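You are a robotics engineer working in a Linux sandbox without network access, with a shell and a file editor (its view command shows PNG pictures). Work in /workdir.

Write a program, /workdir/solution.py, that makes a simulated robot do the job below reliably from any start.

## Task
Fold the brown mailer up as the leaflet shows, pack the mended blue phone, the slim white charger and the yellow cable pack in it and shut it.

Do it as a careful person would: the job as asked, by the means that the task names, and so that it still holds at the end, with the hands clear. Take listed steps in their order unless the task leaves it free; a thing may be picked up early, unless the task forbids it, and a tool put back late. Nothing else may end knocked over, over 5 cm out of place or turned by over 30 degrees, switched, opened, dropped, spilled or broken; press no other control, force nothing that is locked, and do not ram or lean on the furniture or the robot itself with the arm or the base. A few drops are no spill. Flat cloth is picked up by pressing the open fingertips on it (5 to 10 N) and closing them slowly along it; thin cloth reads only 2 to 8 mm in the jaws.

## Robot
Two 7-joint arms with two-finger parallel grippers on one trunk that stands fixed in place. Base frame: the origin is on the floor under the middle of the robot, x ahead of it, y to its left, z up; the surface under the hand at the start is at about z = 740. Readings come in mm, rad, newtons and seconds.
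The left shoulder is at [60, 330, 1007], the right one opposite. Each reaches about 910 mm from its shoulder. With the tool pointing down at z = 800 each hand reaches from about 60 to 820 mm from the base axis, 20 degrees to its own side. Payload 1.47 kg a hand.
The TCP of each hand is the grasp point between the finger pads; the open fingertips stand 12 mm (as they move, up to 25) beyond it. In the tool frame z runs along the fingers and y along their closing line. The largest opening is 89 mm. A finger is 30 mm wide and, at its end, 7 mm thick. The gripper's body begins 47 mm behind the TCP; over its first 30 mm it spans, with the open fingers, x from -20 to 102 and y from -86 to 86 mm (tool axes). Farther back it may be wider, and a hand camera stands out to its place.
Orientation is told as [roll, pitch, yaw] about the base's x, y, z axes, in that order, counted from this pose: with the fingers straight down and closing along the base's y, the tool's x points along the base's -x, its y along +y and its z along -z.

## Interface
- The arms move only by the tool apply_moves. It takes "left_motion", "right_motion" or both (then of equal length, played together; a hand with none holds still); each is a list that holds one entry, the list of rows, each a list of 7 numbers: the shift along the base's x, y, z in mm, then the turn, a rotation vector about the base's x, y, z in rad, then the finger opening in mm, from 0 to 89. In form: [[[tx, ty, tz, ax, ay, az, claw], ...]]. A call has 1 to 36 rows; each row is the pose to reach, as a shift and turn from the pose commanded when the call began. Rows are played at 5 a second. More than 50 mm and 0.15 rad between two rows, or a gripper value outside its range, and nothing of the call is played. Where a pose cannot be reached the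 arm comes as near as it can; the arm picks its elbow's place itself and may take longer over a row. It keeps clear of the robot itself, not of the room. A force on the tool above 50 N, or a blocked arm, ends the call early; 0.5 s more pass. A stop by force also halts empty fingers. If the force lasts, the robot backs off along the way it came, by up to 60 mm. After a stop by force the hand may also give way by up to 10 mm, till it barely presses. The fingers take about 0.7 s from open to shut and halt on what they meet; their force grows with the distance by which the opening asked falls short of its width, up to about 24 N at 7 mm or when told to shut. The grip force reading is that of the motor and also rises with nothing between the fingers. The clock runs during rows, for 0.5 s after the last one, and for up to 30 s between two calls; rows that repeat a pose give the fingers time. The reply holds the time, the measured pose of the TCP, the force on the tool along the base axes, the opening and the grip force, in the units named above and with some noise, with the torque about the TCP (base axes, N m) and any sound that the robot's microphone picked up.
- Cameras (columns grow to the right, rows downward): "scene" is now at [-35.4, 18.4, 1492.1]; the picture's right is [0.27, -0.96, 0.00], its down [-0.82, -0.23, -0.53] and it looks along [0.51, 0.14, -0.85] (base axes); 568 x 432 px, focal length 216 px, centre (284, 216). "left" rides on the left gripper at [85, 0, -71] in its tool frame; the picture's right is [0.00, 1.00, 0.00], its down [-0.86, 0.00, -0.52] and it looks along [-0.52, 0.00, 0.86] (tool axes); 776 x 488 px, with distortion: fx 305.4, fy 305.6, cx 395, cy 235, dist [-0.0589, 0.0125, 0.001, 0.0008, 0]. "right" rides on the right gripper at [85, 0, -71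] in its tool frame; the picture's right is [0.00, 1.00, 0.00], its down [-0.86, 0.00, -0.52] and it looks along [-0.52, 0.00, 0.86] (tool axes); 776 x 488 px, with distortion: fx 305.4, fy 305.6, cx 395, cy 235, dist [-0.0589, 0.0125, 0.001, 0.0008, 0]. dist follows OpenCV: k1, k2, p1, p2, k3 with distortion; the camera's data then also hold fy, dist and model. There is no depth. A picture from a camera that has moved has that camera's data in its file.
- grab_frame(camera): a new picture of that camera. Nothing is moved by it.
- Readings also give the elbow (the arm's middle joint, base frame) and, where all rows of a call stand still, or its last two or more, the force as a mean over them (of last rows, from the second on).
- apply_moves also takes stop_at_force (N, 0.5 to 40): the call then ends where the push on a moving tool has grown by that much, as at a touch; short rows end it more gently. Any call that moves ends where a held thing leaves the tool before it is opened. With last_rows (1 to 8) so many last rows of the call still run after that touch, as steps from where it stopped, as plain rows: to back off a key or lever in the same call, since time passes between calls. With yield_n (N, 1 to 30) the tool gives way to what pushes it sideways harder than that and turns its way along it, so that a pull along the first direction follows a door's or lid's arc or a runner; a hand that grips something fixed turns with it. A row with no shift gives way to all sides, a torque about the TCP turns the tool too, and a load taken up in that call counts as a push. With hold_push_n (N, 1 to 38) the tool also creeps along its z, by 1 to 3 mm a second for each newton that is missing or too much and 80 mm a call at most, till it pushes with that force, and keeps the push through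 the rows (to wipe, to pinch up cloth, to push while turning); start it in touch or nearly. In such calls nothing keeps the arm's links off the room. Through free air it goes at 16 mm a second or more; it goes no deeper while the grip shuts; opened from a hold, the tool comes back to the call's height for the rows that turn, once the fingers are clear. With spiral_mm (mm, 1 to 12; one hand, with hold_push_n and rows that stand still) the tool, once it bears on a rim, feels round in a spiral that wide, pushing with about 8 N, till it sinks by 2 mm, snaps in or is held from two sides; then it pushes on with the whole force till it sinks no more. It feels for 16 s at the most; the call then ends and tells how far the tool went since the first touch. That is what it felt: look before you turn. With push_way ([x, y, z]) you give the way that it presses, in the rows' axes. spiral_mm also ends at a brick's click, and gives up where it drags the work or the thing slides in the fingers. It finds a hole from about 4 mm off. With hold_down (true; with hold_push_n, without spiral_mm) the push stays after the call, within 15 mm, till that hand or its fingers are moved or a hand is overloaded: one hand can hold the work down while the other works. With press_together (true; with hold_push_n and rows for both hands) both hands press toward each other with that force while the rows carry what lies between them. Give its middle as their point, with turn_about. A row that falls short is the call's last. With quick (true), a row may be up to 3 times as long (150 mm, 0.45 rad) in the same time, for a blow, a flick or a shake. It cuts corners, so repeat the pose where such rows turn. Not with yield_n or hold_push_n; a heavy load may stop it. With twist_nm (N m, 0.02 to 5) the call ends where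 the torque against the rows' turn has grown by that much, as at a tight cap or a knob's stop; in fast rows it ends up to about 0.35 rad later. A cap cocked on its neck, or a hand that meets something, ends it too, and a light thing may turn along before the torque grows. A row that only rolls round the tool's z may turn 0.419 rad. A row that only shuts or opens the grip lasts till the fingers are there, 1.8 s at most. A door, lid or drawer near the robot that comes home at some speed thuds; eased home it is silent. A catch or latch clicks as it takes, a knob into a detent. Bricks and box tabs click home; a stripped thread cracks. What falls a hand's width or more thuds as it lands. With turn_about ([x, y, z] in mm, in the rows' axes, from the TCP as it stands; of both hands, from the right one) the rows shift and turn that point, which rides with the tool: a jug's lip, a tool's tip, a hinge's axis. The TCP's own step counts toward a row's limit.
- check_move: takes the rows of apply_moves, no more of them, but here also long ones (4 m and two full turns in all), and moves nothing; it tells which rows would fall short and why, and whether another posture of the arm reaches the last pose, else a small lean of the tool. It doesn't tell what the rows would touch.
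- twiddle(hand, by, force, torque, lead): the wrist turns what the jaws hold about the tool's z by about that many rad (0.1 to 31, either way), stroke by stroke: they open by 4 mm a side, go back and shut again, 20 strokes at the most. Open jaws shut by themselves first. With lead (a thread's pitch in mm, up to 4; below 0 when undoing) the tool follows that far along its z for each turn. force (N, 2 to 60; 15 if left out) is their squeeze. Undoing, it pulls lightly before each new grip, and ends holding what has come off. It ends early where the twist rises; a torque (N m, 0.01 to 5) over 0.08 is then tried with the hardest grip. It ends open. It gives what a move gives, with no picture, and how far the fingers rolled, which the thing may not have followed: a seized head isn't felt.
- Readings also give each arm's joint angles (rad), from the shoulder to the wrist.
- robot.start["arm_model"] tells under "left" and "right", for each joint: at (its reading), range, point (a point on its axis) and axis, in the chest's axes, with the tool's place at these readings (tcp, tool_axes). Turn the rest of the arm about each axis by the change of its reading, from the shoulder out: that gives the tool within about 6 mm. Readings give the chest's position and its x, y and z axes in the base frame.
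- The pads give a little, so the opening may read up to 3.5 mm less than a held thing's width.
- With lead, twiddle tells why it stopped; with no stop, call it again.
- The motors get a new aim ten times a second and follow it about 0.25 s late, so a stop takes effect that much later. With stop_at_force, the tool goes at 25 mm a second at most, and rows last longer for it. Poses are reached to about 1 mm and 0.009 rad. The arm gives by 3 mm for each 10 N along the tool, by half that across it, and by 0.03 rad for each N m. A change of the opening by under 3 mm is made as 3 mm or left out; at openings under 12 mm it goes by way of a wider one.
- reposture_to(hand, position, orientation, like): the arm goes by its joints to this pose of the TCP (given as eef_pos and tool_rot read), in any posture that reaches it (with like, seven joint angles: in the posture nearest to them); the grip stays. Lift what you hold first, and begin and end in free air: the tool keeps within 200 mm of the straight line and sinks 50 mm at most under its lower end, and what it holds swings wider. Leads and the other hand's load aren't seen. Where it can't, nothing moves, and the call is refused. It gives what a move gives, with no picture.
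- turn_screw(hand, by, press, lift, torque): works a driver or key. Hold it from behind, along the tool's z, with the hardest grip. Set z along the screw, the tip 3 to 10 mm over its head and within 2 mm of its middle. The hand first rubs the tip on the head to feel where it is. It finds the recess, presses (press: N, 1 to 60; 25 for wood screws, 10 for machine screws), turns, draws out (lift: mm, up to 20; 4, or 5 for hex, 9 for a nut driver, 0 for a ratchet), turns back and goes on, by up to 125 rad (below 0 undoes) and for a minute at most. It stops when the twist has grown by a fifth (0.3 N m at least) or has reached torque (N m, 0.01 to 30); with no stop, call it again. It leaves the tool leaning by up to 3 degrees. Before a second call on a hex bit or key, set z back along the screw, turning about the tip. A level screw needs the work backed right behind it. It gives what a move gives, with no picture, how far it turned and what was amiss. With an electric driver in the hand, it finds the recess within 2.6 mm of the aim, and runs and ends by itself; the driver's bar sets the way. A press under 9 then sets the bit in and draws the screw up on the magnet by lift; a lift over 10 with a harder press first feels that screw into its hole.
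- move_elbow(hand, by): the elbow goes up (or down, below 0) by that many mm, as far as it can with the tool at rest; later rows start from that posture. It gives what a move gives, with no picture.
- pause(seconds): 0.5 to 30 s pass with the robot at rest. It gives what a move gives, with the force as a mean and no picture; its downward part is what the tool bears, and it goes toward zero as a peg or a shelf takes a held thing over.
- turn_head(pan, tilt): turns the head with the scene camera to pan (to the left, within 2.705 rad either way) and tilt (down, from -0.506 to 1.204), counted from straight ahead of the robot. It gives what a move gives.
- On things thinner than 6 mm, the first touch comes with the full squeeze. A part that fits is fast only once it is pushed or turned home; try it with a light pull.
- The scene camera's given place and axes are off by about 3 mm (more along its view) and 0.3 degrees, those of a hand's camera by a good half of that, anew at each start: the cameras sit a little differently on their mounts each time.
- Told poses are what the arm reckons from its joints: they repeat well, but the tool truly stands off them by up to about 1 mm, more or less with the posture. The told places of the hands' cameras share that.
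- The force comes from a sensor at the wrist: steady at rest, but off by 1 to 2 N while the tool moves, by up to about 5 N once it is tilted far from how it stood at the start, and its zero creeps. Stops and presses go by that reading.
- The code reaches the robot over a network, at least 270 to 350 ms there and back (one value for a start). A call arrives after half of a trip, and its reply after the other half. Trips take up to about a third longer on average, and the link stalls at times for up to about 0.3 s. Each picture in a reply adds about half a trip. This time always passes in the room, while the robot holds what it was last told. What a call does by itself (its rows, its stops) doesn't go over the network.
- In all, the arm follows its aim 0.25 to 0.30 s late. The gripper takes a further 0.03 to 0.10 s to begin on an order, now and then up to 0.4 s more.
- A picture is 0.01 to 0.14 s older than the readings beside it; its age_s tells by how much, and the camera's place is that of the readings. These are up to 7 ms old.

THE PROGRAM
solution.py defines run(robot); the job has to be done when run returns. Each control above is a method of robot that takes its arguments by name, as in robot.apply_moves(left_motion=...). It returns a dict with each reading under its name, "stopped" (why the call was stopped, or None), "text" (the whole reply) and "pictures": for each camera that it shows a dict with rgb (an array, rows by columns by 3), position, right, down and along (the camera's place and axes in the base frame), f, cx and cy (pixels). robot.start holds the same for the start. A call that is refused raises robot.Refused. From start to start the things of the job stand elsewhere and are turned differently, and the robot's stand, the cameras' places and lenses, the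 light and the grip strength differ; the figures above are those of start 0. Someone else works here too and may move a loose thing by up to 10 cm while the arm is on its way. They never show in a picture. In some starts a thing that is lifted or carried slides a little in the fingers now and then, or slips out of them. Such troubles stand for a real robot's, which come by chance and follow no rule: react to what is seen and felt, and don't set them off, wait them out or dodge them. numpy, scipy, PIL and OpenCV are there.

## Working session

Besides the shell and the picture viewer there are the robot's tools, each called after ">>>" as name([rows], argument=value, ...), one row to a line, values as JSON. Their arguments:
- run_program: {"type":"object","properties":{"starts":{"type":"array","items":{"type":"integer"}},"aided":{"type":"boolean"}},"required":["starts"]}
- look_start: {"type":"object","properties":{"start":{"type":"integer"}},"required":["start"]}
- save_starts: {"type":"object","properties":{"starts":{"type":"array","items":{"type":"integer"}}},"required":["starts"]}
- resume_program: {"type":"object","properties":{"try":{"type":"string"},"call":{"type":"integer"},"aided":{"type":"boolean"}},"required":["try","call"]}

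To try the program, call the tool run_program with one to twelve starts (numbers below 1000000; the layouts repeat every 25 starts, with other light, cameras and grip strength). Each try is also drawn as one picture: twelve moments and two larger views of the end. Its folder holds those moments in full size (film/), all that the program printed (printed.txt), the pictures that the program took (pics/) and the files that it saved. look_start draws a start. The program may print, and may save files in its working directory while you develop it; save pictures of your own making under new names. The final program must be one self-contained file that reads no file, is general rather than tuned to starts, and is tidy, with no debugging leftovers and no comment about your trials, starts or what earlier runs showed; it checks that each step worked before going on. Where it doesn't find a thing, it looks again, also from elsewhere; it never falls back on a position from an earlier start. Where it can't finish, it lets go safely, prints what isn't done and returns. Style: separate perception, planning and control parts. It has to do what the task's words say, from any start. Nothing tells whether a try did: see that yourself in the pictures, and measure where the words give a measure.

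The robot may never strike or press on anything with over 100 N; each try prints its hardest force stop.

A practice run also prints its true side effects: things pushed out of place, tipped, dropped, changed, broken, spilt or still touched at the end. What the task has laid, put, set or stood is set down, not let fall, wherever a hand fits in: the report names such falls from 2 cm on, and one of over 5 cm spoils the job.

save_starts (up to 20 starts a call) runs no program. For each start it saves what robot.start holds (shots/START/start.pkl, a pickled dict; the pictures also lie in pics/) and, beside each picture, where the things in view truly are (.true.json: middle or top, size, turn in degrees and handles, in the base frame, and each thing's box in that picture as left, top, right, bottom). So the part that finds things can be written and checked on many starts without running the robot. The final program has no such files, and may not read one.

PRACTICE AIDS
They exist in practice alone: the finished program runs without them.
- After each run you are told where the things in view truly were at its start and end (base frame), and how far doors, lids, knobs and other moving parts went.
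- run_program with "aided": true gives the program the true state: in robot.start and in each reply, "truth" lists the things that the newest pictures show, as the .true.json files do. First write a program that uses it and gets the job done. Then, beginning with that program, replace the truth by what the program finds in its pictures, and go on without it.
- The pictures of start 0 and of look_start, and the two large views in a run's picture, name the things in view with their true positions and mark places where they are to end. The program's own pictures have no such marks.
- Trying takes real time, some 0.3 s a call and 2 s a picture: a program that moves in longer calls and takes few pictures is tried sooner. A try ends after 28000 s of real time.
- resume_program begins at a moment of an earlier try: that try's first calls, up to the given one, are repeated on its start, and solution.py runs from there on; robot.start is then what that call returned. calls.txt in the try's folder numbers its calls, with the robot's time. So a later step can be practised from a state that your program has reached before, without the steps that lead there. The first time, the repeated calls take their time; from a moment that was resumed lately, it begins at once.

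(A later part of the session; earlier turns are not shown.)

```bash
cd /workdir; cat dev/lib.py
```

```text
import math, pickle
import numpy as np, cv2
from scipy.spatial.transform import Rotation as Rot
HANDS=('left','right')
R0=np.diag([-1.0,1.0,-1.0])
TABLE=740.0
def rpy2R(rpy): return Rot.from_euler('xyz',rpy).as_matrix()@R0
def R2rpy(R): return Rot.from_matrix(R@R0.T).as_euler('xyz')
def rod(a,t):
    K=np.array([[0,-a[2],a[1]],[a[2],0,-a[0]],[-a[1],a[0],0]])
    return np.eye(3)+np.sin(t)*K+(1-np.cos(t))*K@K
def Rx(d): return rod((1,0,0),math.radians(d))
def Ry(d): return rod((0,1,0),math.radians(d))
def Rz(d): return rod((0,0,1),math.radians(d))
def rotvec(R): return Rot.from_matrix(R).as_rotvec()
def V(*a): return np.array(a,float)
def sind(a): return math.sin(math.radians(a))
def cosd(a): return math.cos(math.radians(a))
class Chain:
    def __init__(s,start,hand):
        m=start['arm_model'][hand]
        C=np.array(start['chest axes'],float).T; c=np.array(start['chest position'],float)
        s.q0=np.array(m['at']); s.lim=np.array(m['range'])
        s.pt=np.array(m['point'])@C.T+c; s.ax=np.array(m['axis'])@C.T
        s.ax/=np.linalg.norm(s.ax,axis=1)[:,None]
        s.tcp=C@np.array(m['tcp'])+c
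        s.R=Rot.from_matrix(C@np.array(m['tool_axes']).T).as_matrix()
        s.side=1 if hand=='left' else -1
    def fk(s,q):
        R=np.eye(3); t=np.zeros(3); P=[];A=[]
        for i in range(7):
            P.append(R@s.pt[i]+t); A.append(R@s.ax[i])
            Ri=rod(s.ax[i],q[i]-s.q0[i])
            t=R@(s.pt[i]-Ri@s.pt[i])+t; R=R@Ri
        return R@s.tcp+t,R@s.R,np.array(P),np.array(A)
    def ik(s,p,R,q,iters=60,wrap=False):
        q=np.array(q,float)
        for _ in range(iters):
            pp,RR,P,A=s.fk(q)
            e=np.r_[(p-pp)/300,rotvec(R@RR.T)]
            if np.abs(e).max()<1e-3: break
            J=np.r_[np.cross(A,pp-P).T/300,A.T]
            dq=J.T@np.linalg.solve(J@J.T+1e-3*np.eye(6),e)
            q=q+dq*min(1,0.4/max(np.abs(dq).max(),1e-9))
            q7=(q[6]+np.pi)%(2*np.pi)-np.pi
            q=np.clip(q,s.lim[:,0]+0.05,s.lim[:,1]-0.05)
            if wrap: q[6]=q7
        pp,RR,P,A=s.fk(q)
        return q,np.linalg.norm(p-pp)+300*np.linalg.norm(rotvec(R@RR.T))
    def natural(s,p,R):
        w=p-247*R[:,2]; az=math.atan2(w[1]-s.pt[0][1],w[0]-s.pt[0][0])
        best=None
        for sw in (0,0.4,-0.4,0.8):
            q=V(-s.side*az+sw,0.3,-sw,1.7,0,1.3,0)
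            RR=s.fk(q)[1]; q[6]=np.dot(rotvec(R@RR.T),s.fk(q)[3][6])
            q,e=s.ik(p,R,q,wrap=True)
            c=e+abs(sw)*0.5+20*max(0,abs(q[6])-2.85)
            if best is None or c<best[0]: best=(c,q,e)
            if c<1: break
        return best[1],best[2]
def tiplen(g):
    return float(np.interp(g,[0,10,20,30,45,60,75,89],[24.3,24.8,25,24.8,23.5,21,17.2,12]))
class Bot:
    def __init__(s,robot,model=None):
        s.r=robot; s.last=robot.start; s.p={};s.R={}
        s.chain={h:Chain(model or robot.start,h) for h in HANDS}
        s.g={h:min(89.,robot.start[h+'_finger_gap']) for h in HANDS}
        for h in HANDS: s.sync(h)
    def pose(s,h): return np.array(s.last[h+'_eef_pos'],float),rpy2R(s.last[h+'_tool_rot'])
    def force(s,h): return np.array(s.last[h+'_contact_force'],float)
    def loaded(s,h,p,R,F,at):
        pp,RR,P,A=s.chain[h].fk(s.last[h+'_joint angles'])
        J=np.r_[np.cross(A,p-P).T,A.T]; F=np.array(F,float); w=np.r_[F,np.cross(at-p,F)]
        d=J@(V(0.7,0.9,1.15,1.1,1.0,1.35,2)*1e-6*(J.T@w)); z=R[:,2]
        d[:3]+=0.18*F+0.11*z*(z@F); d[3:]+=0.027e-3*w[3:]
        return p-d[:3],Rot.from_rotvec(-d[3:]).as_matrix()@R
    def sync(s,h): s.p[h],s.R[h]=s.pose(h)
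    def rows(s,h,way,step=45,astep=0.14):
        p,R,g=s.p[h],s.R[h],s.g[h]; out=[]
        for w in way:
            p2,R2,g2=w[:3]
            p2=p if p2 is None else np.array(p2,float); R2=R if R2 is None else R2; g2=g if g2 is None else g2
            rv=rotvec(R2@R.T); st=w[3] if len(w)>3 else step
            n=max(1,int(np.ceil(max(np.linalg.norm(p2-p)/st,np.linalg.norm(rv)/astep))))
            for i in range(1,n+1): out.append((p+(p2-p)*i/n,Rot.from_rotvec(rv*i/n).as_matrix()@R,g+(g2-g)*i/n))
            p,R,g=p2,R2,g2
        return out
    def play(s,rows,**kw):
        n=max(len(r) for r in rows.values())
        rows={h:r+[r[-1]]*(n-len(r)) for h,r in rows.items()}
        i=0
        while i<n:
            j=min(n,i+36)
            for h,r in rows.items():
                for k in range(i+1,j):
                    if np.linalg.norm(rotvec(r[k][1]@s.R[h].T))>2.9: j=k; break
            args={h+'_motion':[[[float(v) for v in (*(p-s.p[h]),*rotvec(R@s.R[h].T),min(89,max(0,g)))] for p,R,g in r[i:j]]] for h,r in rows.items()}
            s.last=s.r.apply_moves(**args,**kw)
            odd=[l for l in s.last['text'].split('\n') if 'reach' in l or 'short' in l or 'passed' in l]
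            if odd: print('!!',s.last['t'],odd[0][-110:])
            for h,r in rows.items():
                line=[(s.p[h],s.R[h],s.g[h])]+r[i:j]
                s.p[h],s.R[h],s.g[h]=r[j-1]
                p=s.pose(h)[0]
                if s.last['stopped'] and 'row\'s line' in s.last['stopped']:
                    best=None
                    for a,c in zip(line,line[1:]):
                        d=c[0]-a[0]; t=np.clip((p-a[0])@d/max(d@d,1e-9),-20 if a is line[0] else 0,1); q=a[0]+t*d
                        if best is None or np.linalg.norm(q-p)<best[0]: best=(np.linalg.norm(q-p),q,a,c,max(t,0))
                    _,s.p[h],a,c,t=best
                    s.R[h]=Rot.from_rotvec(t*rotvec(c[1]@a[1].T)).as_matrix()@a[1]; s.g[h]=c[2]
                elif s.last['stopped'] or odd or 'yield_n' in kw: s.sync(h)
                elif 'hold_push_n' in kw: s.p[h]=s.loaded(h,p,s.R[h],s.force(h),p+20*s.R[h][:,2])[0]
                elif np.linalg.norm(s.force(h))<2.5:
                    d=p-s.p[h]; n_=np.linalg.norm(d)
                    if n_>1.0: s.p[h]=s.p[h]+d*(1-0.5/n_)
            if s.last['stopped'] or odd: break
            i=j
        return s.last
    def path(s,h,way,step=45,astep=0.14,**kw): return s.play({h:s.rows(h,way,step,astep)},**kw)
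    def go(s,h,p=None,R=None,g=None,**kw): return s.path(h,[(p,R,g)],**kw)
    def rep(s,h,p,R):
        p=np.array(p,float); q,e=s.chain[h].natural(p,R)
        if e>3: print('no ik',h,e)
        s.last=s.r.reposture_to(hand=h,position=[float(v) for v in p],orientation=[float(v) for v in R2rpy(R)],like=[float(v) for v in q])
        s.p[h],s.R[h]=p,R
        return s.last
    def wait(s,t=0.5): s.last=s.r.pause(seconds=t); return s.last
    def look(s,c):
        s.seen=s.r.grab_frame(camera=c); return s.seen['pictures'][c]
def extra(r):
    return [l for l in r['text'].split('\n') if not (l.startswith(('t:','left_','right_','chest','head','taken')) or 'joints allow' in l)]
KEYS=['fw','bw','lfe','rfe','lbe','rbe','low','lwt','liw','row','rwt','riw','lid','llw','rlw','tf']
def angd(r):
    return {(''.join(w[0] for w in t['name'].split()[2:]) if t['name']!='brown mailer lid' else 'lid'):t['now'] for t in r.get('truth',[]) if 'now' in t and t['name'].startswith('brown')}
def angles(r):
    d=angd(r)
    return ' '.join('%s=%.1f'%(k,d[k]) for k in KEYS if k in d and abs(d[k])>0.7)+' '+' '.join('@%d,%d,%d y%d t%d'%(*t['centre'],t['yaw']+90,t['tilt']) for t in r.get('truth',[]) if t['name']=='brown mailer')
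np.set_printoptions(suppress=True,precision=1)
class Frame:
    def __init__(s,x,y,yaw): s.o=V(x,y,TABLE); s.R=Rz(yaw); s.yaw=yaw
    def p(s,*a): return s.o+s.R@np.array(a[0] if len(a)==1 else a,float)
    def loc(s,p): return s.R.T@(np.array(p,float)-s.o)
```

```bash
cd /workdir; cat dev/st.py; cat dev/x.py
```

```text
LOG=open('log.txt','w')
def log(*a): print(*a,file=LOG,flush=True)
U,Vv,W=V(1,0,0),V(0,1,0),V(0,0,1)
def unit(a): a=np.array(a,float); return a/np.linalg.norm(a)
class Job:
    def __init__(s,robot,start=0):
        model=None if 'arm_model' in robot.start else pickle.load(open('/workdir/shots/%d/start.pkl'%start,'rb'))
        s.b=Bot(robot,model); s.locate()
    def locate(s):
        s.b.look('scene'); T={t['name']:t for t in s.b.seen['truth']}
        if 'brown mailer' not in T:
            for c in HANDS:
                s.b.look(c); T.update({t['name']:t for t in s.b.seen['truth']})
        m=T['brown mailer']; s.F=Frame(m['centre'][0]+.0,m['centre'][1]+.0,(m['yaw']+90+180)%360-180); s.T=T
    def say(s,tag,h='left'):
        b=s.b; p,R=b.pose(h); log('%d'%b.last['t'],tag,h[0],s.F.loc(p+tiplen(b.g[h])*R[:,2]),'F',s.F.R.T@b.force(h),angles(b.last),(b.last['stopped'] or '')[:18])
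    def all(s,tag):
        d={}
        for c in ('left','right','scene'): s.b.look(c); d.update(angd(s.b.seen))
        log(tag,'ALL',' '.join('%s=%.1f'%(k,d[k]) for k in KEYS if k in d and abs(d[k])>0.7),angles(s.b.seen).split('@')[-1]); return d
    def att(s,yaw,lu=0,lv=0):
        """tool attitude: yaw in the mailer frame, top leaning toward +u and +v"""
        a=math.hypot(lu,lv)
        T=rod(unit([-lv,lu,0]),math.radians(a)) if a>1e-6 else np.eye(3)
        return s.F.R@T@Rz(yaw)@R0
    def at(s,pt,R,g=0,x=0,y=0): return s.F.p(pt)-R@V(x,y,tiplen(g)),R,g
    def against(s,pt,n,R,g=0):
        n=unit(n); m=R.T@s.F.R@n
        return s.at(np.array(pt,float)+n*(15*abs(m[0])+(g/2+7)*abs(m[1])),R,g)
    def shift(s,h,d,**kw): return s.b.go(h,s.b.p[h]+s.F.R@np.array(d,float),**kw)
    def hold(s,h,u,v,R,force=30,w=3,g=0):
        b=s.b
        b.path(h,[s.against((u,v,w+30),W,R,g),s.against((u,v,w+3),W,R,g)+(12,)])
        b.path(h,[s.against((u,v,w-4),W,R,g)],stop_at_force=3,step=0.8)
        b.go(h,*b.loaded(h,b.p[h],R,V(0,0,force),s.F.p(u,v,w)),step=3)
        b.path(h,[(None,None,None)]*3,hold_push_n=force,push_way=[0,0,-1],hold_down=True)
    def unhold(s,h):
        b=s.b; p,R=b.pose(h); b.path(h,[(p,None,None,4),(p+V(0,0,12),None,None,6)])
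    def turn(s,h,p,R,g=None):
        b=s.b; top=V(*b.p[h][:2],max(b.p[h][2],1060))
        b.go(h,top,g=g); b.rep(h,V(p[0],p[1],max(p[2],1060)),R); b.go(h,p)
    def follow(s,h,edge,way,force,stops,push=3.5):
        b=s.b
        b.path(h,[(None,None,None)]*8,hold_push_n=force(stops[0]),push_way=list(s.F.R@way(stops[0]))); s.say('edge',h)
        for a0,a1 in zip(stops,stops[1:]):
            p=b.p[h]; n=max(3,int(np.linalg.norm(edge(a1)-edge(a0))/push))
            b.path(h,[(p+s.F.R@(edge(a)-edge(a0)),None,None) for a in np.linspace(a0,a1,n+1)[1:]],hold_push_n=force(a0),push_way=list(s.F.R@way((a0+a1)/2))); s.say('follow %d'%a1,h)
    def pry(s,h,edge,R,g,finger,way,force,stops,push=3.5):
        b=s.b; out=-unit(way(0))
        def pose(pt): return s.at(pt,R,g,*finger)
        e=edge(0)+7*out
        b.path(h,[pose(e+W*25),pose(e+W*3)+(12,)]); b.path(h,[pose(e-W*4)],stop_at_force=3,step=0.7); s.say('table',h)
        z=s.F.loc(b.p[h]+R@V(*finger,tiplen(g)))[2]
        b.path(h,[pose(edge(0)+1*out+W*(z-0.3))],step=2)
        s.follow(h,edge,way,force,stops,push)
        s.shift(h,out*25+W*8,step=8); s.say('free',h)
    def lift(s,h,edge,R,g,finger,way,force,stops,below=8,push=4):
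        b=s.b; out=-unit(way(0)*V(1,1,0))
        def pose(pt): return s.at(pt,R,g,*finger)
        e=edge(stops[0])-W*below
        b.path(h,[pose(e+out*12+W*40),pose(e+out*12)+(20,),pose(e+out*2)+(4,)])
        s.follow(h,edge,way,force,stops,push)
    def behind(s,o,d,a,L,r,R,g=0,pad=None):
        """pose of a finger that leans on a flap at angle a from outside, its tip at radius r"""
        Rl=s.F.R.T@R; t=tiplen(g); side=np.sign(Rl[:,1]@d); x=0
        if pad is not None: x=pad; prof=[(side*g/2,0),(side*g/2,-38)]
        else: prof=[(-side*7,0),(-side*7.01,-8.4),(-side*13,-8.5),(-side*13,-40)]
        P=np.array([Rl@V(x,y,z) for y,z in prof]); P=P-P[0]; ds,dw=P@d,P[:,2]
        h=1.5+r*sind(a)-1.5*cosd(a); top=1.5+L*sind(a)-1.5*cosd(a)
        need=[(h+w-1.5)/math.tan(math.radians(a))+1.5/sind(a)-e for e,w in zip(ds,dw) if h+w<=top]
        need.append(L*cosd(a)+1.5*sind(a)-np.interp(top-h,np.maximum.accumulate(dw),ds) if a<100 else -999)
        return s.at(o+d*max(need)+W*h,R,g,x,prof[0][0])
    def swing(s,h,p,R,g=None):
        """way to a pose, rolling the way the wrist allows"""
        b=s.b; sh=b.chain[h].pt[0]
        def split(p,R):
            z=R[:,2]; ax=np.cross(-W,z); n=np.linalg.norm(ax); t=ax/max(n,1e-9)*math.atan2(n,-z[2])
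            M=Rot.from_rotvec(-t).as_matrix()@R@R0.T
            return t,math.atan2(M[1,0],M[0,0])
        (t0,y0),(t1,y1)=split(b.p[h],b.R[h]),split(p,R); d=(y1-y0+np.pi)%(2*np.pi)-np.pi
        best=None
        for dy in (d,d-np.sign(d)*2*np.pi):
            n=int(max(abs(dy),np.linalg.norm(t1-t0))/0.26)+1
            way=[(b.p[h]+(p-b.p[h])*k/n,Rot.from_rotvec(t0+(t1-t0)*k/n).as_matrix()@Rz(math.degrees(y0+dy*k/n))@R0,g) for k in range(1,n+1)]
            q=b.last[h+'_joint angles']; q7=q[6]; worst=0
            for pp,RR,_ in way:
                q,e=b.chain[h].ik(pp,RR,q,wrap=True); q7+=(q[6]-q7+np.pi)%(2*np.pi)-np.pi
            if best is None or abs(q7)<best[0]: best=(abs(q7),way)
        if best[0]>2.9: print('wrist near limit',h,best[0])
        return best[1]
    def travel(s,h,pose,*more):
        s.b.path(h,s.swing(h,*pose)+list(more))
    def back_wall1(s):
        b=s.b; P,H='left','right'; g=80
        RH=s.att(0,-15,-42); RP=s.att(289,3.8,1.3); RL=s.att(272,7)
        b.play({P:b.rows(P,s.swing(P,*s.at((150,110,140),RP,g))),H:b.rows(H,s.swing(H,*s.at((-35,-120,110),RH)))})
        s.hold(H,-35,-55,RH); s.say('hold',H)
        def edge(a): r=173.5-min(a,22)*0.06; return V(61.5+r*cosd(a)+1.5*sind(a),103,1.5+r*sind(a)-1.5*cosd(a))
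        s.pry(P,edge,RP,g,(-15,g/2),lambda a:unit([-cosd(a),-0.33,-sind(a)]),lambda a:7-min(a,25)*0.06,(0,12,24,35,46))
        s.lift(P,edge,RL,g,(-15,g/2),lambda a:unit([-cosd(a*0.8),-0.2,-sind(a*0.8)]),lambda a:5-a*0.04,(8,21,34,47),below=11)
        o=V(61.5,103,0)
        b.path(P,[s.behind(o,U,a,173,158,RL,g,-15) for a in range(56,121,8)],step=10); s.say(120)
        b.path(P,[s.behind(o,U,a,173,158,RL,g,-15) for a in range(110,44,-8)]+[s.at((120,160,190),RL,g)],step=25); s.say('rest')
        s.unhold(H)
    def carry(s,h,x,y,yaw):
        b=s.b; F0=s.F; p,Rc=F0.loc(b.p[h]),F0.R.T@b.R[h]; way=[]
        for k in np.linspace(0,1,6)[1:]:
            s.F=Frame(F0.o[0]+(x-F0.o[0])*k,F0.o[1]+(y-F0.o[1])*k,F0.yaw+(yaw-F0.yaw)*k); way.append((s.F.p(p),s.F.R@Rc,None))
        b.path(h,way,step=10,astep=0.05)
    def square(s,x,y,yaw):
        b=s.b; P='left'; R=s.att(270,3)
        s.unhold('right'); b.go('right',*s.at((-80,-260,200),b.R['right']))
        b.path(P,[s.at((74,170,262),R,80),s.at((74,0,262),R,80),s.at((72,0,225),R,80)+(20,),s.at((72,0,215),R,0)+(99,)]+[(None,None,None)]*2); s.say('grip')
        s.carry(P,x,y,yaw); s.say('carried'); R=b.R[P]
        b.go(P,g=70); b.path(P,[s.at((74,0,265),R,70),s.at((-60,40,265),R,70)]); s.locate(); s.say('squared')
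    def force_fold(s,h,d,force=16):
        b=s.b
        b.path(h,[(None,None,None)]*16,hold_push_n=force,push_way=list(s.F.R@(-d*0.5-W*0.87))); s.say('press',h)
        b.wait(8); s.say('held',h)
    def back_wall2(s):
        b=s.b; P='left'; R=s.att(270,10); RH=s.att(0,0,-20)
        b.path('right',[s.at((-35,-130,70),b.R['right']),s.at((0,-200,50),RH)]); s.hold('right',0,-200,RH); s.say('hold','right')
        o=lambda v:V(61.5,v,0)
        p=s.behind(o(120),U,40,171,150,R)
        b.path(P,[s.at((190,160,150),R,0),p]); s.say('behind')
        b.path(P,[s.behind(o(120),U,a,171,150,R) for a in range(48,129,8)],step=12); s.say(128)
        b.path(P,[s.behind(o(70),U,127,240,115,R),s.behind(o(20),U,125,240,75,R),s.behind(o(-30),U,125,240,52,R)]+[s.behind(o(-30),U,a,240,52,R)+(2.5,) for a in (131,137)],step=15); s.say(137)
        s.force_fold(P,U)
        b.path(P,[s.behind(o(-30),U,a,240,52,R)+(4,) for a in (138,126)]+[s.behind(o(20),U,125,240,75,R),s.behind(o(70),U,125,240,115,R),s.behind(o(120),U,125,171,150,R)]+[s.behind(o(120),U,a,171,150,R) for a in range(117,68,-8)]+[s.at((110,200,170),R)],step=25); s.say('back wall')
    def front_wall(s,v=65):
        b=s.b; P='left'; g=60; RP=s.att(270,-4); R=s.att(270,-5)
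        H='right'; RH=s.att(0,0,-30)
        b.path(P,[s.at((-105,v+20,150),RP,g)]); b.path(H,[s.at((12,-60,130),RH),s.at((12,0,60),RH)]); s.hold(H,12,0,RH); s.say('hold',H)
        def edge(a): return V(-61.5-65*cosd(a)-1.5*sind(a),v,1.5+65*sind(a)-1.5*cosd(a))
        s.pry(P,edge,RP,g,(0,-g/2),lambda a:unit([cosd(a),0,-sind(a)]),lambda a:9,(0,15,30,45),push=2.5)
        s.lift(P,edge,RP,g,(0,-g/2),lambda a:unit([cosd(a*0.8),0,-sind(a*0.8)]),lambda a:7,(16,35,54),below=10,push=2.5)
        o=V(-61.5,v,0)
        b.path(P,[s.behind(o,-U,a,65,52,RP,g,0) for a in range(62,111,8)],step=5); s.say(110)
        b.path(P,[s.behind(o,-U,a,65,52,RP,g,0) for a in range(100,39,-15)]+[s.at((-115,v,75),RP,g),s.at((-135,v+10,70),R,0)],step=15); s.say('rest')
        o=V(-61.5,v+10,0)
        b.path(P,[s.behind(o,-U,35,65,52,R)+(20,)]+[s.behind(o,-U,a,65,52,R) for a in range(47,132,12)]+[s.behind(o,-U,137,65,52,R)+(2.5,)],step=6); s.say(137)
        s.force_fold(P,-U)
        b.path(P,[s.behind(o,-U,a,65,52,R) for a in range(136,69,-11)]+[s.at((-100,130,110),R)],step=10); s.say('front wall')
    def ears(s,h,side):
        b=s.b; R=s.att(0,0,50*side); w=20
        lead=-side*np.sign((s.F.R.T@R)[1,1])*7
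        def tip(u,v,up=0): return s.at((u,side*v,w+5+up),R,0,0,lead)
        s.travel(h,tip(-110,215,70))
        for sg in (-1,1):
            b.path(h,[tip(sg*118,190,20),tip(sg*118,140)]+[tip(sg*u,v)+(7,) for u,v in ((78,146),(60,142),(44,134),(28,115),(16,101),(16,84),(26,68))]+[tip(sg*31,63)+(3,)]); s.say('ear',h)
            b.wait(4); s.say('held',h)
            b.path(h,[tip(sg*u,v)+(12,) for u,v in ((24,70),(16,84),(16,125))]+[tip(sg*16,185,20)]); s.say('ear in',h)
    def floor_hold(s,h,side):
        """side: the side on which the holder stands"""
        b=s.b; R=s.att(270 if side>0 else 90,0,10*side)
        s.travel(h,s.at((-30,side*210,150),R),s.at((-2,side*60,110),R)); s.hold(h,-2,side*42,R); s.say('hold',h)
    def side_pry(s,h,side):
        b=s.b; d=Vv*side; g=60; R=s.att(0,0,4*side); y=-side*np.sign((s.F.R.T@R)[1,1])*-g/2
        def edge(a): return d*(171.5+66*cosd(a)+1.5*sind(a))+W*(1.5+66*sind(a)-1.5*cosd(a))
        s.travel(h,s.at((0,side*215,70),R,g))
        s.pry(h,edge,R,g,(0,y),lambda a:-d*cosd(a)-W*sind(a),lambda a:7,(0,18,36,54),push=2.5)
    def side_roll(s,h,side):
        b=s.b; d=Vv*side
        def under(a,k,lean,r=48):
            return s.behind(d*(103.2+65*cosd(a)+3.4*cosd(a+k/2))+W*(65*sind(a)+3.4*sind(a+k/2))-U*4,d,a+k,66,r,s.att(0,0,lean*side))
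        R=s.att(0,0,30*side)
        b.path(h,[s.at((-4,side*262,50),R),s.at((-4,side*256,7),R),s.at((-4,side*240,7),R)+(8,)]); s.say('under',h)
        for seq in (((2,24),(10,28)),((20,28),(30,28),(40,28)),((50,28),(60,28),(70,28)),((80,28),(90,30))):
            b.path(h,[under(a,k,30-max(0,a-50)*0.4) for a,k in seq],step=8); s.say(seq[-1],h)
        def grip(yp,yo,w,lean=0):
            R=s.att(0,0,lean*side); g=yo-yp
            return s.at((-4,side*yp,w),R,g,0,-side*np.sign((s.F.R.T@R)[1,1])*g/2)
        for seq in (((80,110,101,8),(67,115,85,4)),((62,112,68),),((58,109,54),),((66,106,38),),((81,105.5,28),),((92,105,24),),((99.7,99.7,22),)):
            b.path(h,[grip(*q) for q in seq]+[(None,None,None)],step=5); s.say(seq[-1],h); log(extra(b.last),b.last[h+'_finger_gap'])
        b.wait(2); s.say('pinched',h)
        b.path(h,[grip(85,115,22),(None,None,None),(None,None,None),grip(85,115,100)]); s.say('rolled',h)
def run(robot):
    s=Job(robot); b=s.b; b.g={'left':0,'right':0}
    s.unhold('right'); b.go('right',*s.at((0,-100,120),b.R['right'])); b.go('right',*s.at((-60,-200,120),b.R['right']))
    s.floor_hold('left',1); s.ears('right',-1); s.all('ears')
    s.side_pry('right',-1); b.look('right'); s.side_roll('right',-1); s.all('right side')
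```

```bash
cd /workdir; ./lg 037; ls runs | tail -5; ls runs/037*; ls runs/037*/film runs/037*/pics; tail -30 runs/037*/calls.txt | cut -c1-150
```

```text
246 hold l [-1.4 42.4  4.7] F [-2.2 -0.9 27.9] fw=74.5 bw=78.7 lfe=90.4 rfe=-1.2 lbe=86.8 llw=1.1 @467,281,741 y11 t0 
256 ear r [-30.4 -67.7  19.4] F [2.8 0.6 1. ] fw=76.8 bw=78.7 lfe=90.4 rfe=150.2 lbe=86.8 rbe=-12.4 @468,281,741 y11 t0 
261 held r [-30.8 -67.9  19.7] F [2.8 0.8 0.3] fw=75.8 bw=78.7 lfe=90.4 rfe=149.9 lbe=86.7 rbe=-12.4 @468,281,741 y11 t0 
264 ear in r [ -16.3 -189.3   39.4] F [2.4 0.8 0.6] fw=75.7 bw=78.7 lfe=90.4 rfe=87.2 lbe=86.7 rbe=-12.4 @468,281,741 y11 t0 
271 ear r [ 32.6 -71.8  17.7] F [ 2.  -4.8 -1.2] fw=75.7 bw=79.6 lfe=90.4 rfe=87.2 lbe=86.7 rbe=161.8 @469,283,741 y12 t0 
276 held r [ 32.2 -70.9  17.9] F [ 2.2 -4.5 -1.8] fw=75.7 bw=80.5 lfe=90.4 rfe=87.2 lbe=86.7 rbe=160.6 @470,283,741 y12 t0 
279 ear in r [  15.7 -189.5   39.9] F [2.5 0.8 0.2] fw=75.7 bw=82.0 lfe=90.4 rfe=87.2 lbe=86.7 rbe=93.9 @470,283,741 y12 t0 
ears ALL fw=75.7 bw=82.0 lfe=90.4 rfe=87.2 lbe=86.7 rbe=93.9 470,283,741 y12 t0
287 table r [  -0.1 -215.9    2. ] F [0.  0.1 0.3] fw=75.7 bw=82.0 lfe=90.4 rfe=87.2 lbe=86.7 rbe=93.9 @470,283,741 y12 t0 stopped in row 8 (
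291 edge r [   0.7 -199.5    4.1] F [-0.1 -2.   3.4] fw=75.7 bw=82.0 lfe=90.4 rfe=87.2 lbe=86.7 rbe=93.9 @470,283,741 y12 t0 
293 follow 18 r [   0.1 -174.8   19.3] F [0.3 0.1 0. ] fw=75.7 bw=82.0 lfe=90.4 rfe=87.2 lbe=86.7 rbe=93.9 @470,283,741 y12 t0 
296 follow 36 r [  -0.  -145.6   27.5] F [ 0.1 -0.3  0.1] fw=75.7 bw=82.0 lfe=90.4 rfe=91.1 lbe=86.7 rbe=96.6 rlw=0.8 @470,283,741 y12 t0 
298 follow 54 r [  -0.4 -115.5   26.5] F [-0.  -0.2  0. ] fw=75.7 bw=80.6 lfe=90.4 rfe=88.2 lbe=86.7 rbe=121.8 rlw=0.8 @470,283,741 y12 t0 
300 free r [  -0.1 -140.5   34.3] F [-0.1  0.2 -0.1] fw=75.7 bw=80.3 lfe=90.4 rfe=85.5 lbe=86.7 rbe=95.9 rlw=0.8 @470,283,741 y12 t0 
303 under r [  -4.2 -241.2    6.3] F [1.5 0.4 0.6] fw=75.5 bw=80.3 lfe=90.4 lbe=86.7 llw=1.0 @470,283,741 y12 t0 
305 (10, 28) r [  -4.3 -230.    38.6] F [1.5 0.6 0.4] fw=75.5 bw=80.3 lfe=90.4 rfe=69.9 lbe=86.7 @470,283,741 y12 t0 
307 (40, 28) r [  -4.3 -186.5   86.2] F [1.4 0.3 0.3] fw=75.5 bw=80.3 lfe=90.4 rfe=69.9 lbe=86.7 rlw=0.8 @470,283,741 y12 t0 
310 (70, 28) r [  -3.7 -129.9  110.3] F [1.2 0.2 0.3] fw=75.5 bw=80.3 lfe=90.4 rfe=69.9 lbe=86.7 rbe=93.9 rlw=0.8 @470,283,741 y12 t0 
312 (90, 30) r [ -5.2 -87.2 110. ] F [0.9 0.  0.1] fw=75.5 bw=80.3 lfe=90.4 rfe=69.9 lbe=86.7 rbe=93.9 llw=1.0 rlw=0.8 @470,283,741 y12 t0 
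315 (67, 115, 85, 4) r [ -4.8 -90.7  83.5] F [-0.1 -0.1  0. ] fw=75.5 bw=80.3 lfe=90.4 rfe=69.9 lbe=86.7 rbe=93.9 rlw=0.8 @470,283,741 y12 t0 
[] 47.9
316 (62, 112, 68) r [ -5.4 -87.5  68.1] F [-0.2 -0.1 -0.1] fw=75.5 bw=80.3 lfe=90.4 rfe=69.9 lbe=86.7 rbe=93.9 rlw=0.8 @470,283,741 y12 t0 
[] 51.2
318 (58, 109, 54) r [ -5.  -84.4  53.8] F [-0.2  0.  -0.1] fw=75.5 bw=80.3 lfe=90.4 rfe=69.9 lbe=86.7 rbe=93.9 rlw=0.8 @470,283,741 y12 t0 
[] 51.2
320 (66, 106, 38) r [ -4.7 -86.9  38.6] F [ 0.   0.  -0.1] fw=75.5 bw=80.3 lfe=90.4 rfe=69.9 lbe=86.7 rbe=93.9 rlw=0.8 @470,283,741 y12 t0 
[] 39.6
321 (81, 105.5, 28) r [ -5.3 -94.4  27.8] F [-0.1  0.   0. ] fw=75.5 bw=80.3 lfe=90.4 rfe=69.9 lbe=86.7 rbe=93.9 rlw=0.8 @470,283,741 y12 t0 
[] 24.5
323 (92, 105, 24) r [ -5.  -99.3  24.1] F [-0.4  0.1 -0.1] fw=75.5 bw=80.3 lfe=90.4 rfe=69.9 lbe=86.7 rbe=94.0 rlw=0.8 @470,283,741 y12 t0 
[] 12.4
324 (99.7, 99.7, 22) r [ -5.5 -99.5  23.5] F [-2.  -0.2  2.8] fw=75.5 bw=80.7 lfe=90.3 rfe=69.9 lbe=86.7 rbe=97.6 rlw=0.8 @470,283,741 y12 t0 
[] 3.2
327 pinched r [ -5.5 -99.7  23.5] F [-2.2 -0.4  2.9] fw=75.5 bw=80.7 lfe=90.3 rfe=69.9 lbe=86.7 rbe=97.4 rlw=0.8 @470,283,741 y12 t0 
329 rolled r [  -5.3 -101.3   99.2] F [ 0.1 -0.1 -0.5] fw=75.5 bw=80.7 lfe=90.3 rfe=69.9 lbe=86.7 rbe=93.9 rlw=0.8 @470,283,741 y12 t0 
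right side ALL fw=75.5 bw=80.7 lfe=90.3 rfe=69.9 lbe=86.7 rbe=93.9 rlw=0.8 470,283,741 y12 t0
035_start21
035_start4
036_start0
036_start21
037_start0
calls.txt
film
film.png
log.txt
pics
printed.txt
solution.py
runs/037_start0/film:
00_0s.png
01_24s.png
02_43s.png
03_67s.png
04_84s.png
05_117s.png
06_138s.png
07_177s.png
08_212s.png
09_257s.png
10_296s.png
11_332s.png

runs/037_start0/pics:
107_scene.json
107_scene.png
126_left.json
126_left.png
127_right.json
127_right.png
128_scene.json
128_scene.png
139_right.json
139_right.png
156_left.json
156_left.png
157_right.json
157_right.png
158_scene.json
158_scene.png
93 279.7 s grab_frame
94 280.2 s grab_frame
95 280.7 s grab_frame
96 283.5 s apply_moves
97 285.1 s apply_moves
98 287.5 s apply_moves
99 289.0 s apply_moves
100 291.4 s apply_moves
101 293.9 s apply_moves
102 296.3 s apply_moves
103 298.8 s apply_moves
104 300.4 s apply_moves
105 300.8 s grab_frame
106 303.2 s apply_moves
107 305.1 s apply_moves
108 307.9 s apply_moves
109 310.5 s apply_moves
110 312.6 s apply_moves
111 315.0 s apply_moves
112 316.9 s apply_moves
113 318.6 s apply_moves
114 320.2 s apply_moves
115 321.9 s apply_moves
116 323.4 s apply_moves
117 324.6 s apply_moves
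118 327.5 s pause
119 329.8 s apply_moves
120 330.2 s grab_frame
121 330.7 s grab_frame
122 331.2 s grab_frame
```

View /workdir/start0/pics/000_left.png

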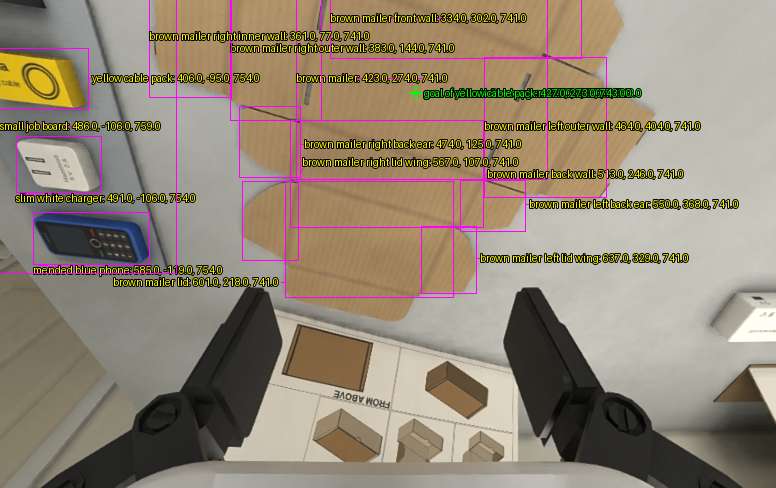

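View /workdir/runs/037_start0/film.png

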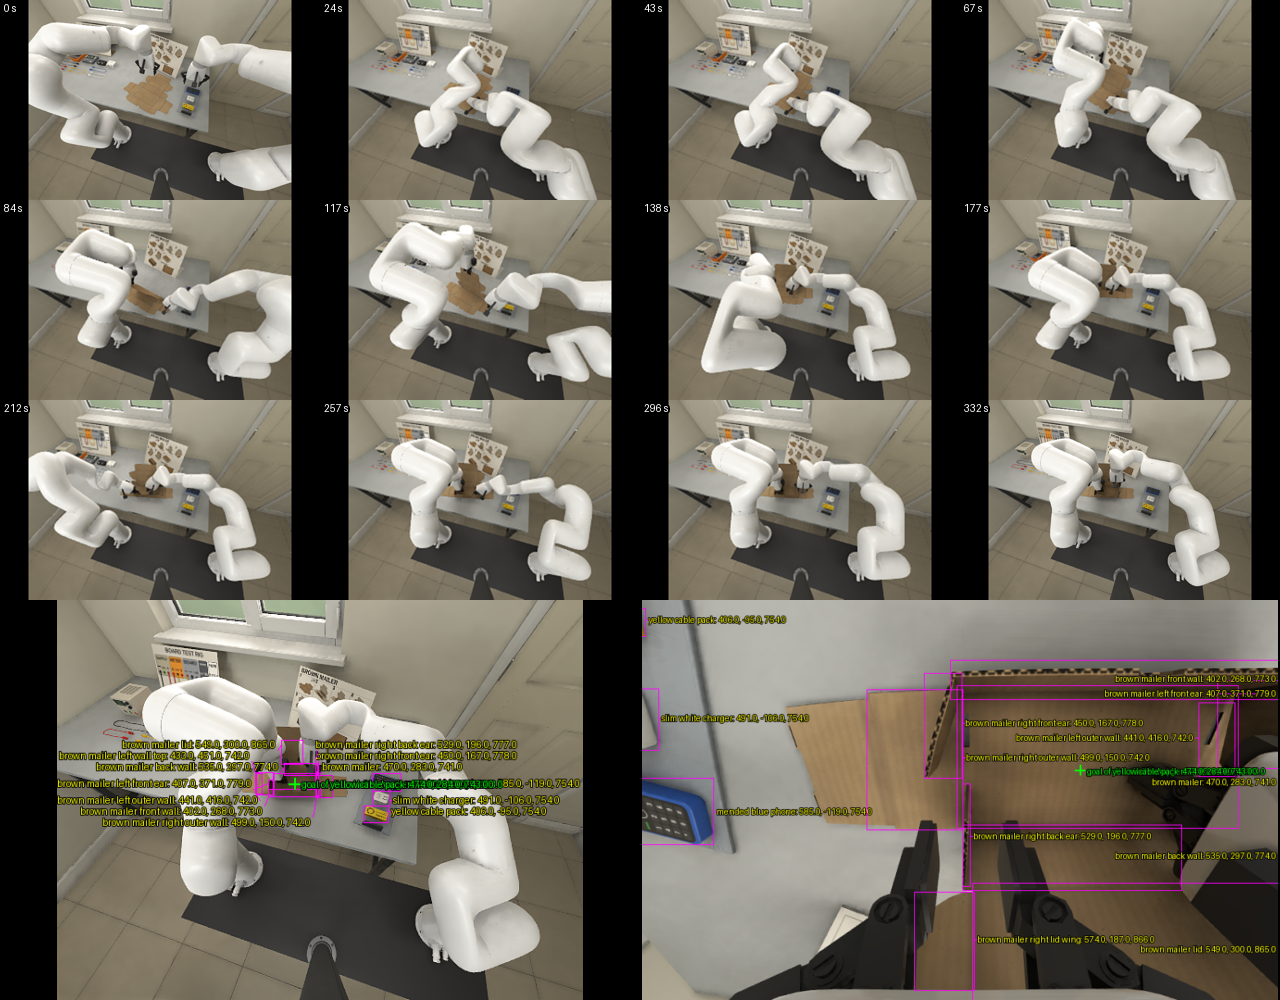

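```bash
cd /workdir; python3 dev/mont.py /tmp/m.png 2 1 runs/037_start0/pics/126_left.png runs/037_start0/pics/127_right.png runs/037_start0/pics/128_scene.png runs/037_start0/pics/139_right.png; ./lg 036 | head -60; cat dev/mont.py dev/rect.py dev/lay.py
```

```text
18 hold r [-35.  -55.3   7. ] F [ 1.5  1.8 29.8]  @423,274,741 y-18 t0 
23 table l [199.6 105.6   3. ] F [-0.6 -0.3  0.5]  @423,274,741 y-18 t0 stopped in row 9 (
27 edge l [192.5 103.5   3.3] F [ 7.1  2.7 -0.2]  @423,274,741 y-17 t0 
30 follow 12 l [187.7 103.5  39.9] F [5.8 3.1 0.4] bw=7.8 lid=6.9 llw=2.2 @423,274,741 y-17 t0 
33 follow 24 l [175.2 103.5  74.1] F [5.4 2.5 0.6] bw=15.3 lid=13.8 llw=2.8 @423,274,742 y-17 t0 
36 follow 35 l [159.3 103.3 102.3] F [4.9 1.6 1.2] bw=25.9 lid=13.8 llw=2.9 @423,274,741 y-17 t0 
38 follow 46 l [137.5 103.2 128.1] F [4.4 2.5 2.6] bw=37.0 lid=13.9 llw=2.9 @423,274,741 y-17 t0 
40 free l [158.8 109.7 133.8] F [-0.5 -0.3 -0.2] bw=9.3 lid=-1.9 llw=1.2 @423,274,741 y-17 t0 
45 edge l [191.2 116.2  20.1] F [4.3 1.9 0.4] bw=10.1 lid=-1.8 llw=1.2 @423,274,741 y-17 t0 
47 follow 21 l [181.1 116.5  57.1] F [4.4 1.4 0.8] bw=19.9 lid=2.6 llw=1.2 @423,274,741 y-17 t0 
50 follow 34 l [163.  116.5  91.9] F [2.9 1.6 0.9] bw=30.0 lid=7.0 llw=1.2 @423,274,741 y-17 t0 
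53 follow 47 l [137.3 116.4 121.6] F [ 1.9 -0.1  1. ] bw=40.9 lid=10.3 llw=1.2 @423,274,742 y-17 t0 
59 120 l [-56.3 116.  143.8] F [ 1.3 -0.   0. ] bw=114.4 lid=8.2 llw=1.5 @423,275,742 y-17 t0 
64 rest l [120.8 159.2 189.1] F [-0.2 -0.4  0. ] bw=50.1 lid=0.8 llw=1.4 @423,275,741 y-17 t0 
77 hold r [  -0.1 -199.5    2.9] F [ 0.8  1.1 28.6] lid=0.8 llw=1.4 @423,275,742 y-17 t0 
79 behind l [203.5 120.8  95.9] F [-0.5 -0.4  0.8] bw=50.0 lid=0.8 llw=1.4 @423,275,742 y-17 t0 
84 128 l [-22.3 119.9 119.2] F [ 0.5 -0.6  0.7] lid=5.4 llw=3.1 @423,275,742 y-17 t0 
89 137 l [ 32.6 -30.6  37.5] F [ 2.3 -1.7  1.8] bw=134.1 riw=0.8 @423,275,741 y-17 t0 
93 press l [ 27.5 -30.1  28.7] F [ 1.8 -0.9 15.2] bw=144.4 lbe=-16.9 rbe=-16.9 riw=0.8 @423,275,741 y-17 t0 
102 held l [ 26.  -30.1  26.5] F [ 1.2 -1.  11.5] bw=147.9 lbe=-27.8 rbe=-27.8 riw=0.8 @423,275,741 y-17 t0 
109 back wall l [108.5 200.6 170.2] F [-0.4 -0.1  0. ] lbe=-12.6 rbe=-12.6 riw=0.8 lid=1.5 llw=1.2 @423,275,742 y-17 t0 
116 grip l [ 72.   -0.6 214.8] F [-0.3 -0.6 -0.3] bw=86.2 lbe=-12.6 rbe=-12.6 lid=1.0 llw=1.2 @422,276,742 y-18 t0 
120 carried l [ 71.9  -0.3 214.8] F [-0.6 -0.1 -0.1] bw=83.7 lbe=-12.6 rbe=-12.6 lid=1.0 llw=1.2 tf=1.7 @471,290,742 y12 t0 
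124 squared l [-51.1  38.2 264.7] F [-0.2  0.6 -0.5] bw=84.0 lbe=-12.6 lid=1.0 llw=1.2 tf=1.4 @471,290,741 y12 t0 
137 hold r [11.9  0.1  3.2] F [ 0.8 -0.1 29.9] bw=83.9 lbe=-12.6 rbe=-12.6 lid=1.0 @471,290,741 y12 t0 
141 table l [-104.3   65.2    2.6] F [-0.6  0.4  0.2] bw=83.9 lbe=-12.5 rbe=-12.5 lid=1.0 @471,290,741 y12 t0 stopped in row 6 (
145 edge l [-94.3  65.4   1.4] F [-8.8 -0.7  4.9] bw=83.9 lbe=-12.5 rbe=-12.5 lid=1.0 @471,290,741 y12 t0 
147 follow 15 l [-92.4  66.   16. ] F [-8.7 -0.8 -2. ] fw=12.8 bw=83.9 lbe=-12.5 rbe=-12.5 lid=1.0 @471,291,741 y12 t0 
150 follow 30 l [-85.7  66.3  31.5] F [-9.4  0.6 -0.1] fw=27.3 bw=83.9 lbe=-12.5 rbe=-12.5 lid=1.0 @472,291,741 y11 t0 
152 follow 45 l [-75.   66.1  46. ] F [-10.1   0.8   3.4] fw=43.2 bw=83.9 lbe=-12.5 rbe=-12.5 lid=1.0 @472,291,741 y11 t0 
153 free l [-95.3  65.4  55.7] F [-0.6  0.4  0.3] fw=16.9 bw=83.9 lbe=-12.5 rbe=-12.5 lid=1.0 @472,291,741 y11 t0 
158 edge l [-90.5  65.    7.9] F [-6.4  0.3  1.2] fw=16.5 bw=83.9 lbe=-12.5 rbe=-12.5 lid=1.0 @472,291,741 y11 t0 
160 follow 35 l [-81.6  64.9  27.5] F [-5.6  0.1  0.5] fw=35.5 bw=83.9 lbe=-12.5 rbe=-12.5 lid=1.0 @472,291,741 y11 t0 
163 follow 54 l [-67.   64.9  42.8] F [-5.6 -0.1 -0.4] fw=54.4 bw=83.9 lbe=-12.5 rbe=-12.5 lid=0.9 @472,291,741 y11 t0 
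166 110 l [-16.4  65.5  53.1] F [-3.7  0.8  2. ] fw=105.2 bw=83.9 lbe=-12.5 rbe=-12.5 lid=0.9 llw=1.1 @472,291,741 y11 t0 
170 rest l [-135.6   75.5   69.7] F [-0.6  0.6 -0.1] fw=52.2 bw=83.9 lbe=-12.5 rbe=-12.5 lid=0.9 @472,291,741 y11 t0 
176 137 l [-32.   75.3  37.6] F [-3.4  0.2  2. ] fw=132.9 bw=83.9 lbe=-12.5 rbe=-12.5 lid=0.9 llw=1.1 @472,291,741 y11 t0 
180 press l [-29.9  75.6  36. ] F [-8.2  0.  10.3] fw=135.4 bw=83.9 lfe=-2.1 rfe=-2.1 lbe=-12.5 rbe=-12.5 lid=0.9 llw=1.1 @472,291,741 y11 t0 
189 held l [-29.5  75.6  35.7] F [-7.4  0.1  9.8] fw=135.7 bw=83.9 lfe=-2.6 rfe=-2.6 lbe=-12.5 rbe=-12.5 lid=0.9 llw=1.1 @472,291,741 y11 t0 
194 front wall l [-101.3  130.3  110.1] F [-0.4  0.4  0.1] fw=80.5 bw=83.9 lfe=-1.2 rfe=-1.2 lbe=-12.5 rbe=-12.5 lid=0.9 @472,291,741 y11 t0 
walls ALL fw=80.5 bw=83.9 lfe=-1.2 rfe=-1.2 lbe=-12.5 rbe=-12.5 lid=0.9 llw=1.1 472,291,741 y11 t0
207 ear l [-31.3  67.6  18.9] F [-0.   1.3  0.5] fw=74.7 bw=83.9 lfe=155.6 rfe=-1.2 lbe=-12.5 rbe=-12.5 lid=0.9 @472,291,741 y11 t0 
212 held l [-31.2  67.7  18.8] F [-0.1  1.5  0.3] fw=74.7 bw=83.9 lfe=155.6 rfe=-1.2 lbe=-12.5 rbe=-12.5 lid=0.9 @472,291,741 y11 t0 
214 ear in l [-16.5 189.5  38.9] F [-0.6  1.2 -0.5] fw=74.5 bw=83.9 lfe=90.6 rfe=-1.2 lbe=-12.5 rbe=-12.5 lid=0.9 @472,291,741 y11 t0 
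222 ear l [30.4 67.7 19.2] F [-1.3  2.  -0.1] fw=74.5 bw=78.9 lfe=90.6 lbe=149.5 rbe=-12.5 lid=0.9 llw=1.1 @472,291,741 y11 t0 
227 held l [30.2 67.7 19.2] F [-1.2  1.9  0.2] fw=74.5 bw=78.9 lfe=90.6 lbe=149.4 rbe=-12.5 lid=0.9 llw=1.1 @472,291,741 y11 t0 
229 ear in l [ 15.1 189.6  38.7] F [-0.8  1.1 -0.1] fw=74.5 bw=78.9 lfe=90.6 lbe=86.9 rbe=-12.5 lid=0.9 llw=1.1 @472,291,741 y11 t0 
ears ALL fw=74.5 bw=78.9 lfe=90.6 lbe=86.9 rbe=-12.5 lid=0.9 llw=1.1 472,291,741 y11 t0
import sys
from PIL import Image
out=sys.argv[1]; cols=int(sys.argv[2]); sc=float(sys.argv[3]); fs=sys.argv[4:]
ims=[]
for f in fs:
    im=Image.open(f).convert('RGB')
    if f.endswith('_left.png') or f.endswith('_right.png'): im=im.rotate(180)
    ims.append(im.resize((int(im.width*sc),int(im.height*sc)),Image.LANCZOS))
w=max(i.width for i in ims);h=max(i.height for i in ims)
W=Image.new('RGB',(w*cols,h*((len(ims)+cols-1)//cols)))
from PIL import ImageDraw
for i,im in enumerate(ims):
    ImageDraw.Draw(im).text((3,3),fs[i].split('/')[-1],fill=(255,255,0))
    W.paste(im,((i%cols)*w,(i//cols)*h))
W.save(out)
import cv2,json,numpy as np
def load(p):
    c=json.load(open(p+'.json')); c['rgb']=cv2.imread(p+'.png')[:,:,::-1].copy(); return c
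def proj(c,P):
    d=np.asarray(P,float)-np.array(c['position'])
    z=d@np.array(c['along']); x=d@np.array(c['right'])/z; y=d@np.array(c['down'])/z
    if c.get('dist') is not None:
        k1,k2,p1,p2,k3=c['dist']; r2=x*x+y*y; k=1+k1*r2+k2*r2*r2+k3*r2**3
        x,y=x*k+2*p1*x*y+p2*(r2+2*x*x), y*k+p1*(r2+2*y*y)+2*p2*x*y
    return np.stack([c['f']*x+c['cx'],c.get('fy',c['f'])*y+c['cy']],-1)
def rect(c,o,a,u0,u1,v0,v1,z,s):
    U,V=np.meshgrid(np.arange(u1,u0,-1/s),np.arange(v1,v0,-1/s),indexing='ij')
    P=np.stack([o[0]+U*np.cos(a)-V*np.sin(a),o[1]+U*np.sin(a)+V*np.cos(a),np.full_like(U,z)],-1)
    m=proj(c,P).astype(np.float32)
    return cv2.remap(c['rgb'],m[...,0],m[...,1],cv2.INTER_CUBIC)
import json,glob,pickle,numpy as np
def things(k):
    out={}
    for f in sorted(glob.glob(f'/workdir/shots/{k}/pics/*.true.json')):
        d=json.load(open(f)); d=d if isinstance(d,list) else d['things']
        for t in d: out.setdefault(t['name'],t)
    return out
if __name__=='__main__':
  for k in range(25):
    T=things(k); m=T['brown mailer']; yaw=(m['yaw']+90+180)%360-180; c,s=np.cos(np.radians(yaw)),np.sin(np.radians(yaw))
    def loc(p): d=np.array(p[:2])-m['centre'][:2]; return '(%4d,%4d)'%(c*d[0]+s*d[1],-s*d[0]+c*d[1])
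    b=T.get('small job board')
    print(k,m['centre'][:2],'yaw %4d'%yaw,'dR %d dL %d'%(np.hypot(m['centre'][0]-60,m['centre'][1]+330),np.hypot(m['centre'][0]-60,m['centre'][1]-330)),'tray',b['centre'][:2],loc(b['centre']),'rel %4d'%((b['yaw']-yaw+180)%360-180),[ (n.split()[-1],loc(t['centre'])) for n,t in T.items() if 'centre' in t and not n.startswith(('brown','small job','mended','slim','yellow'))][:3])
```

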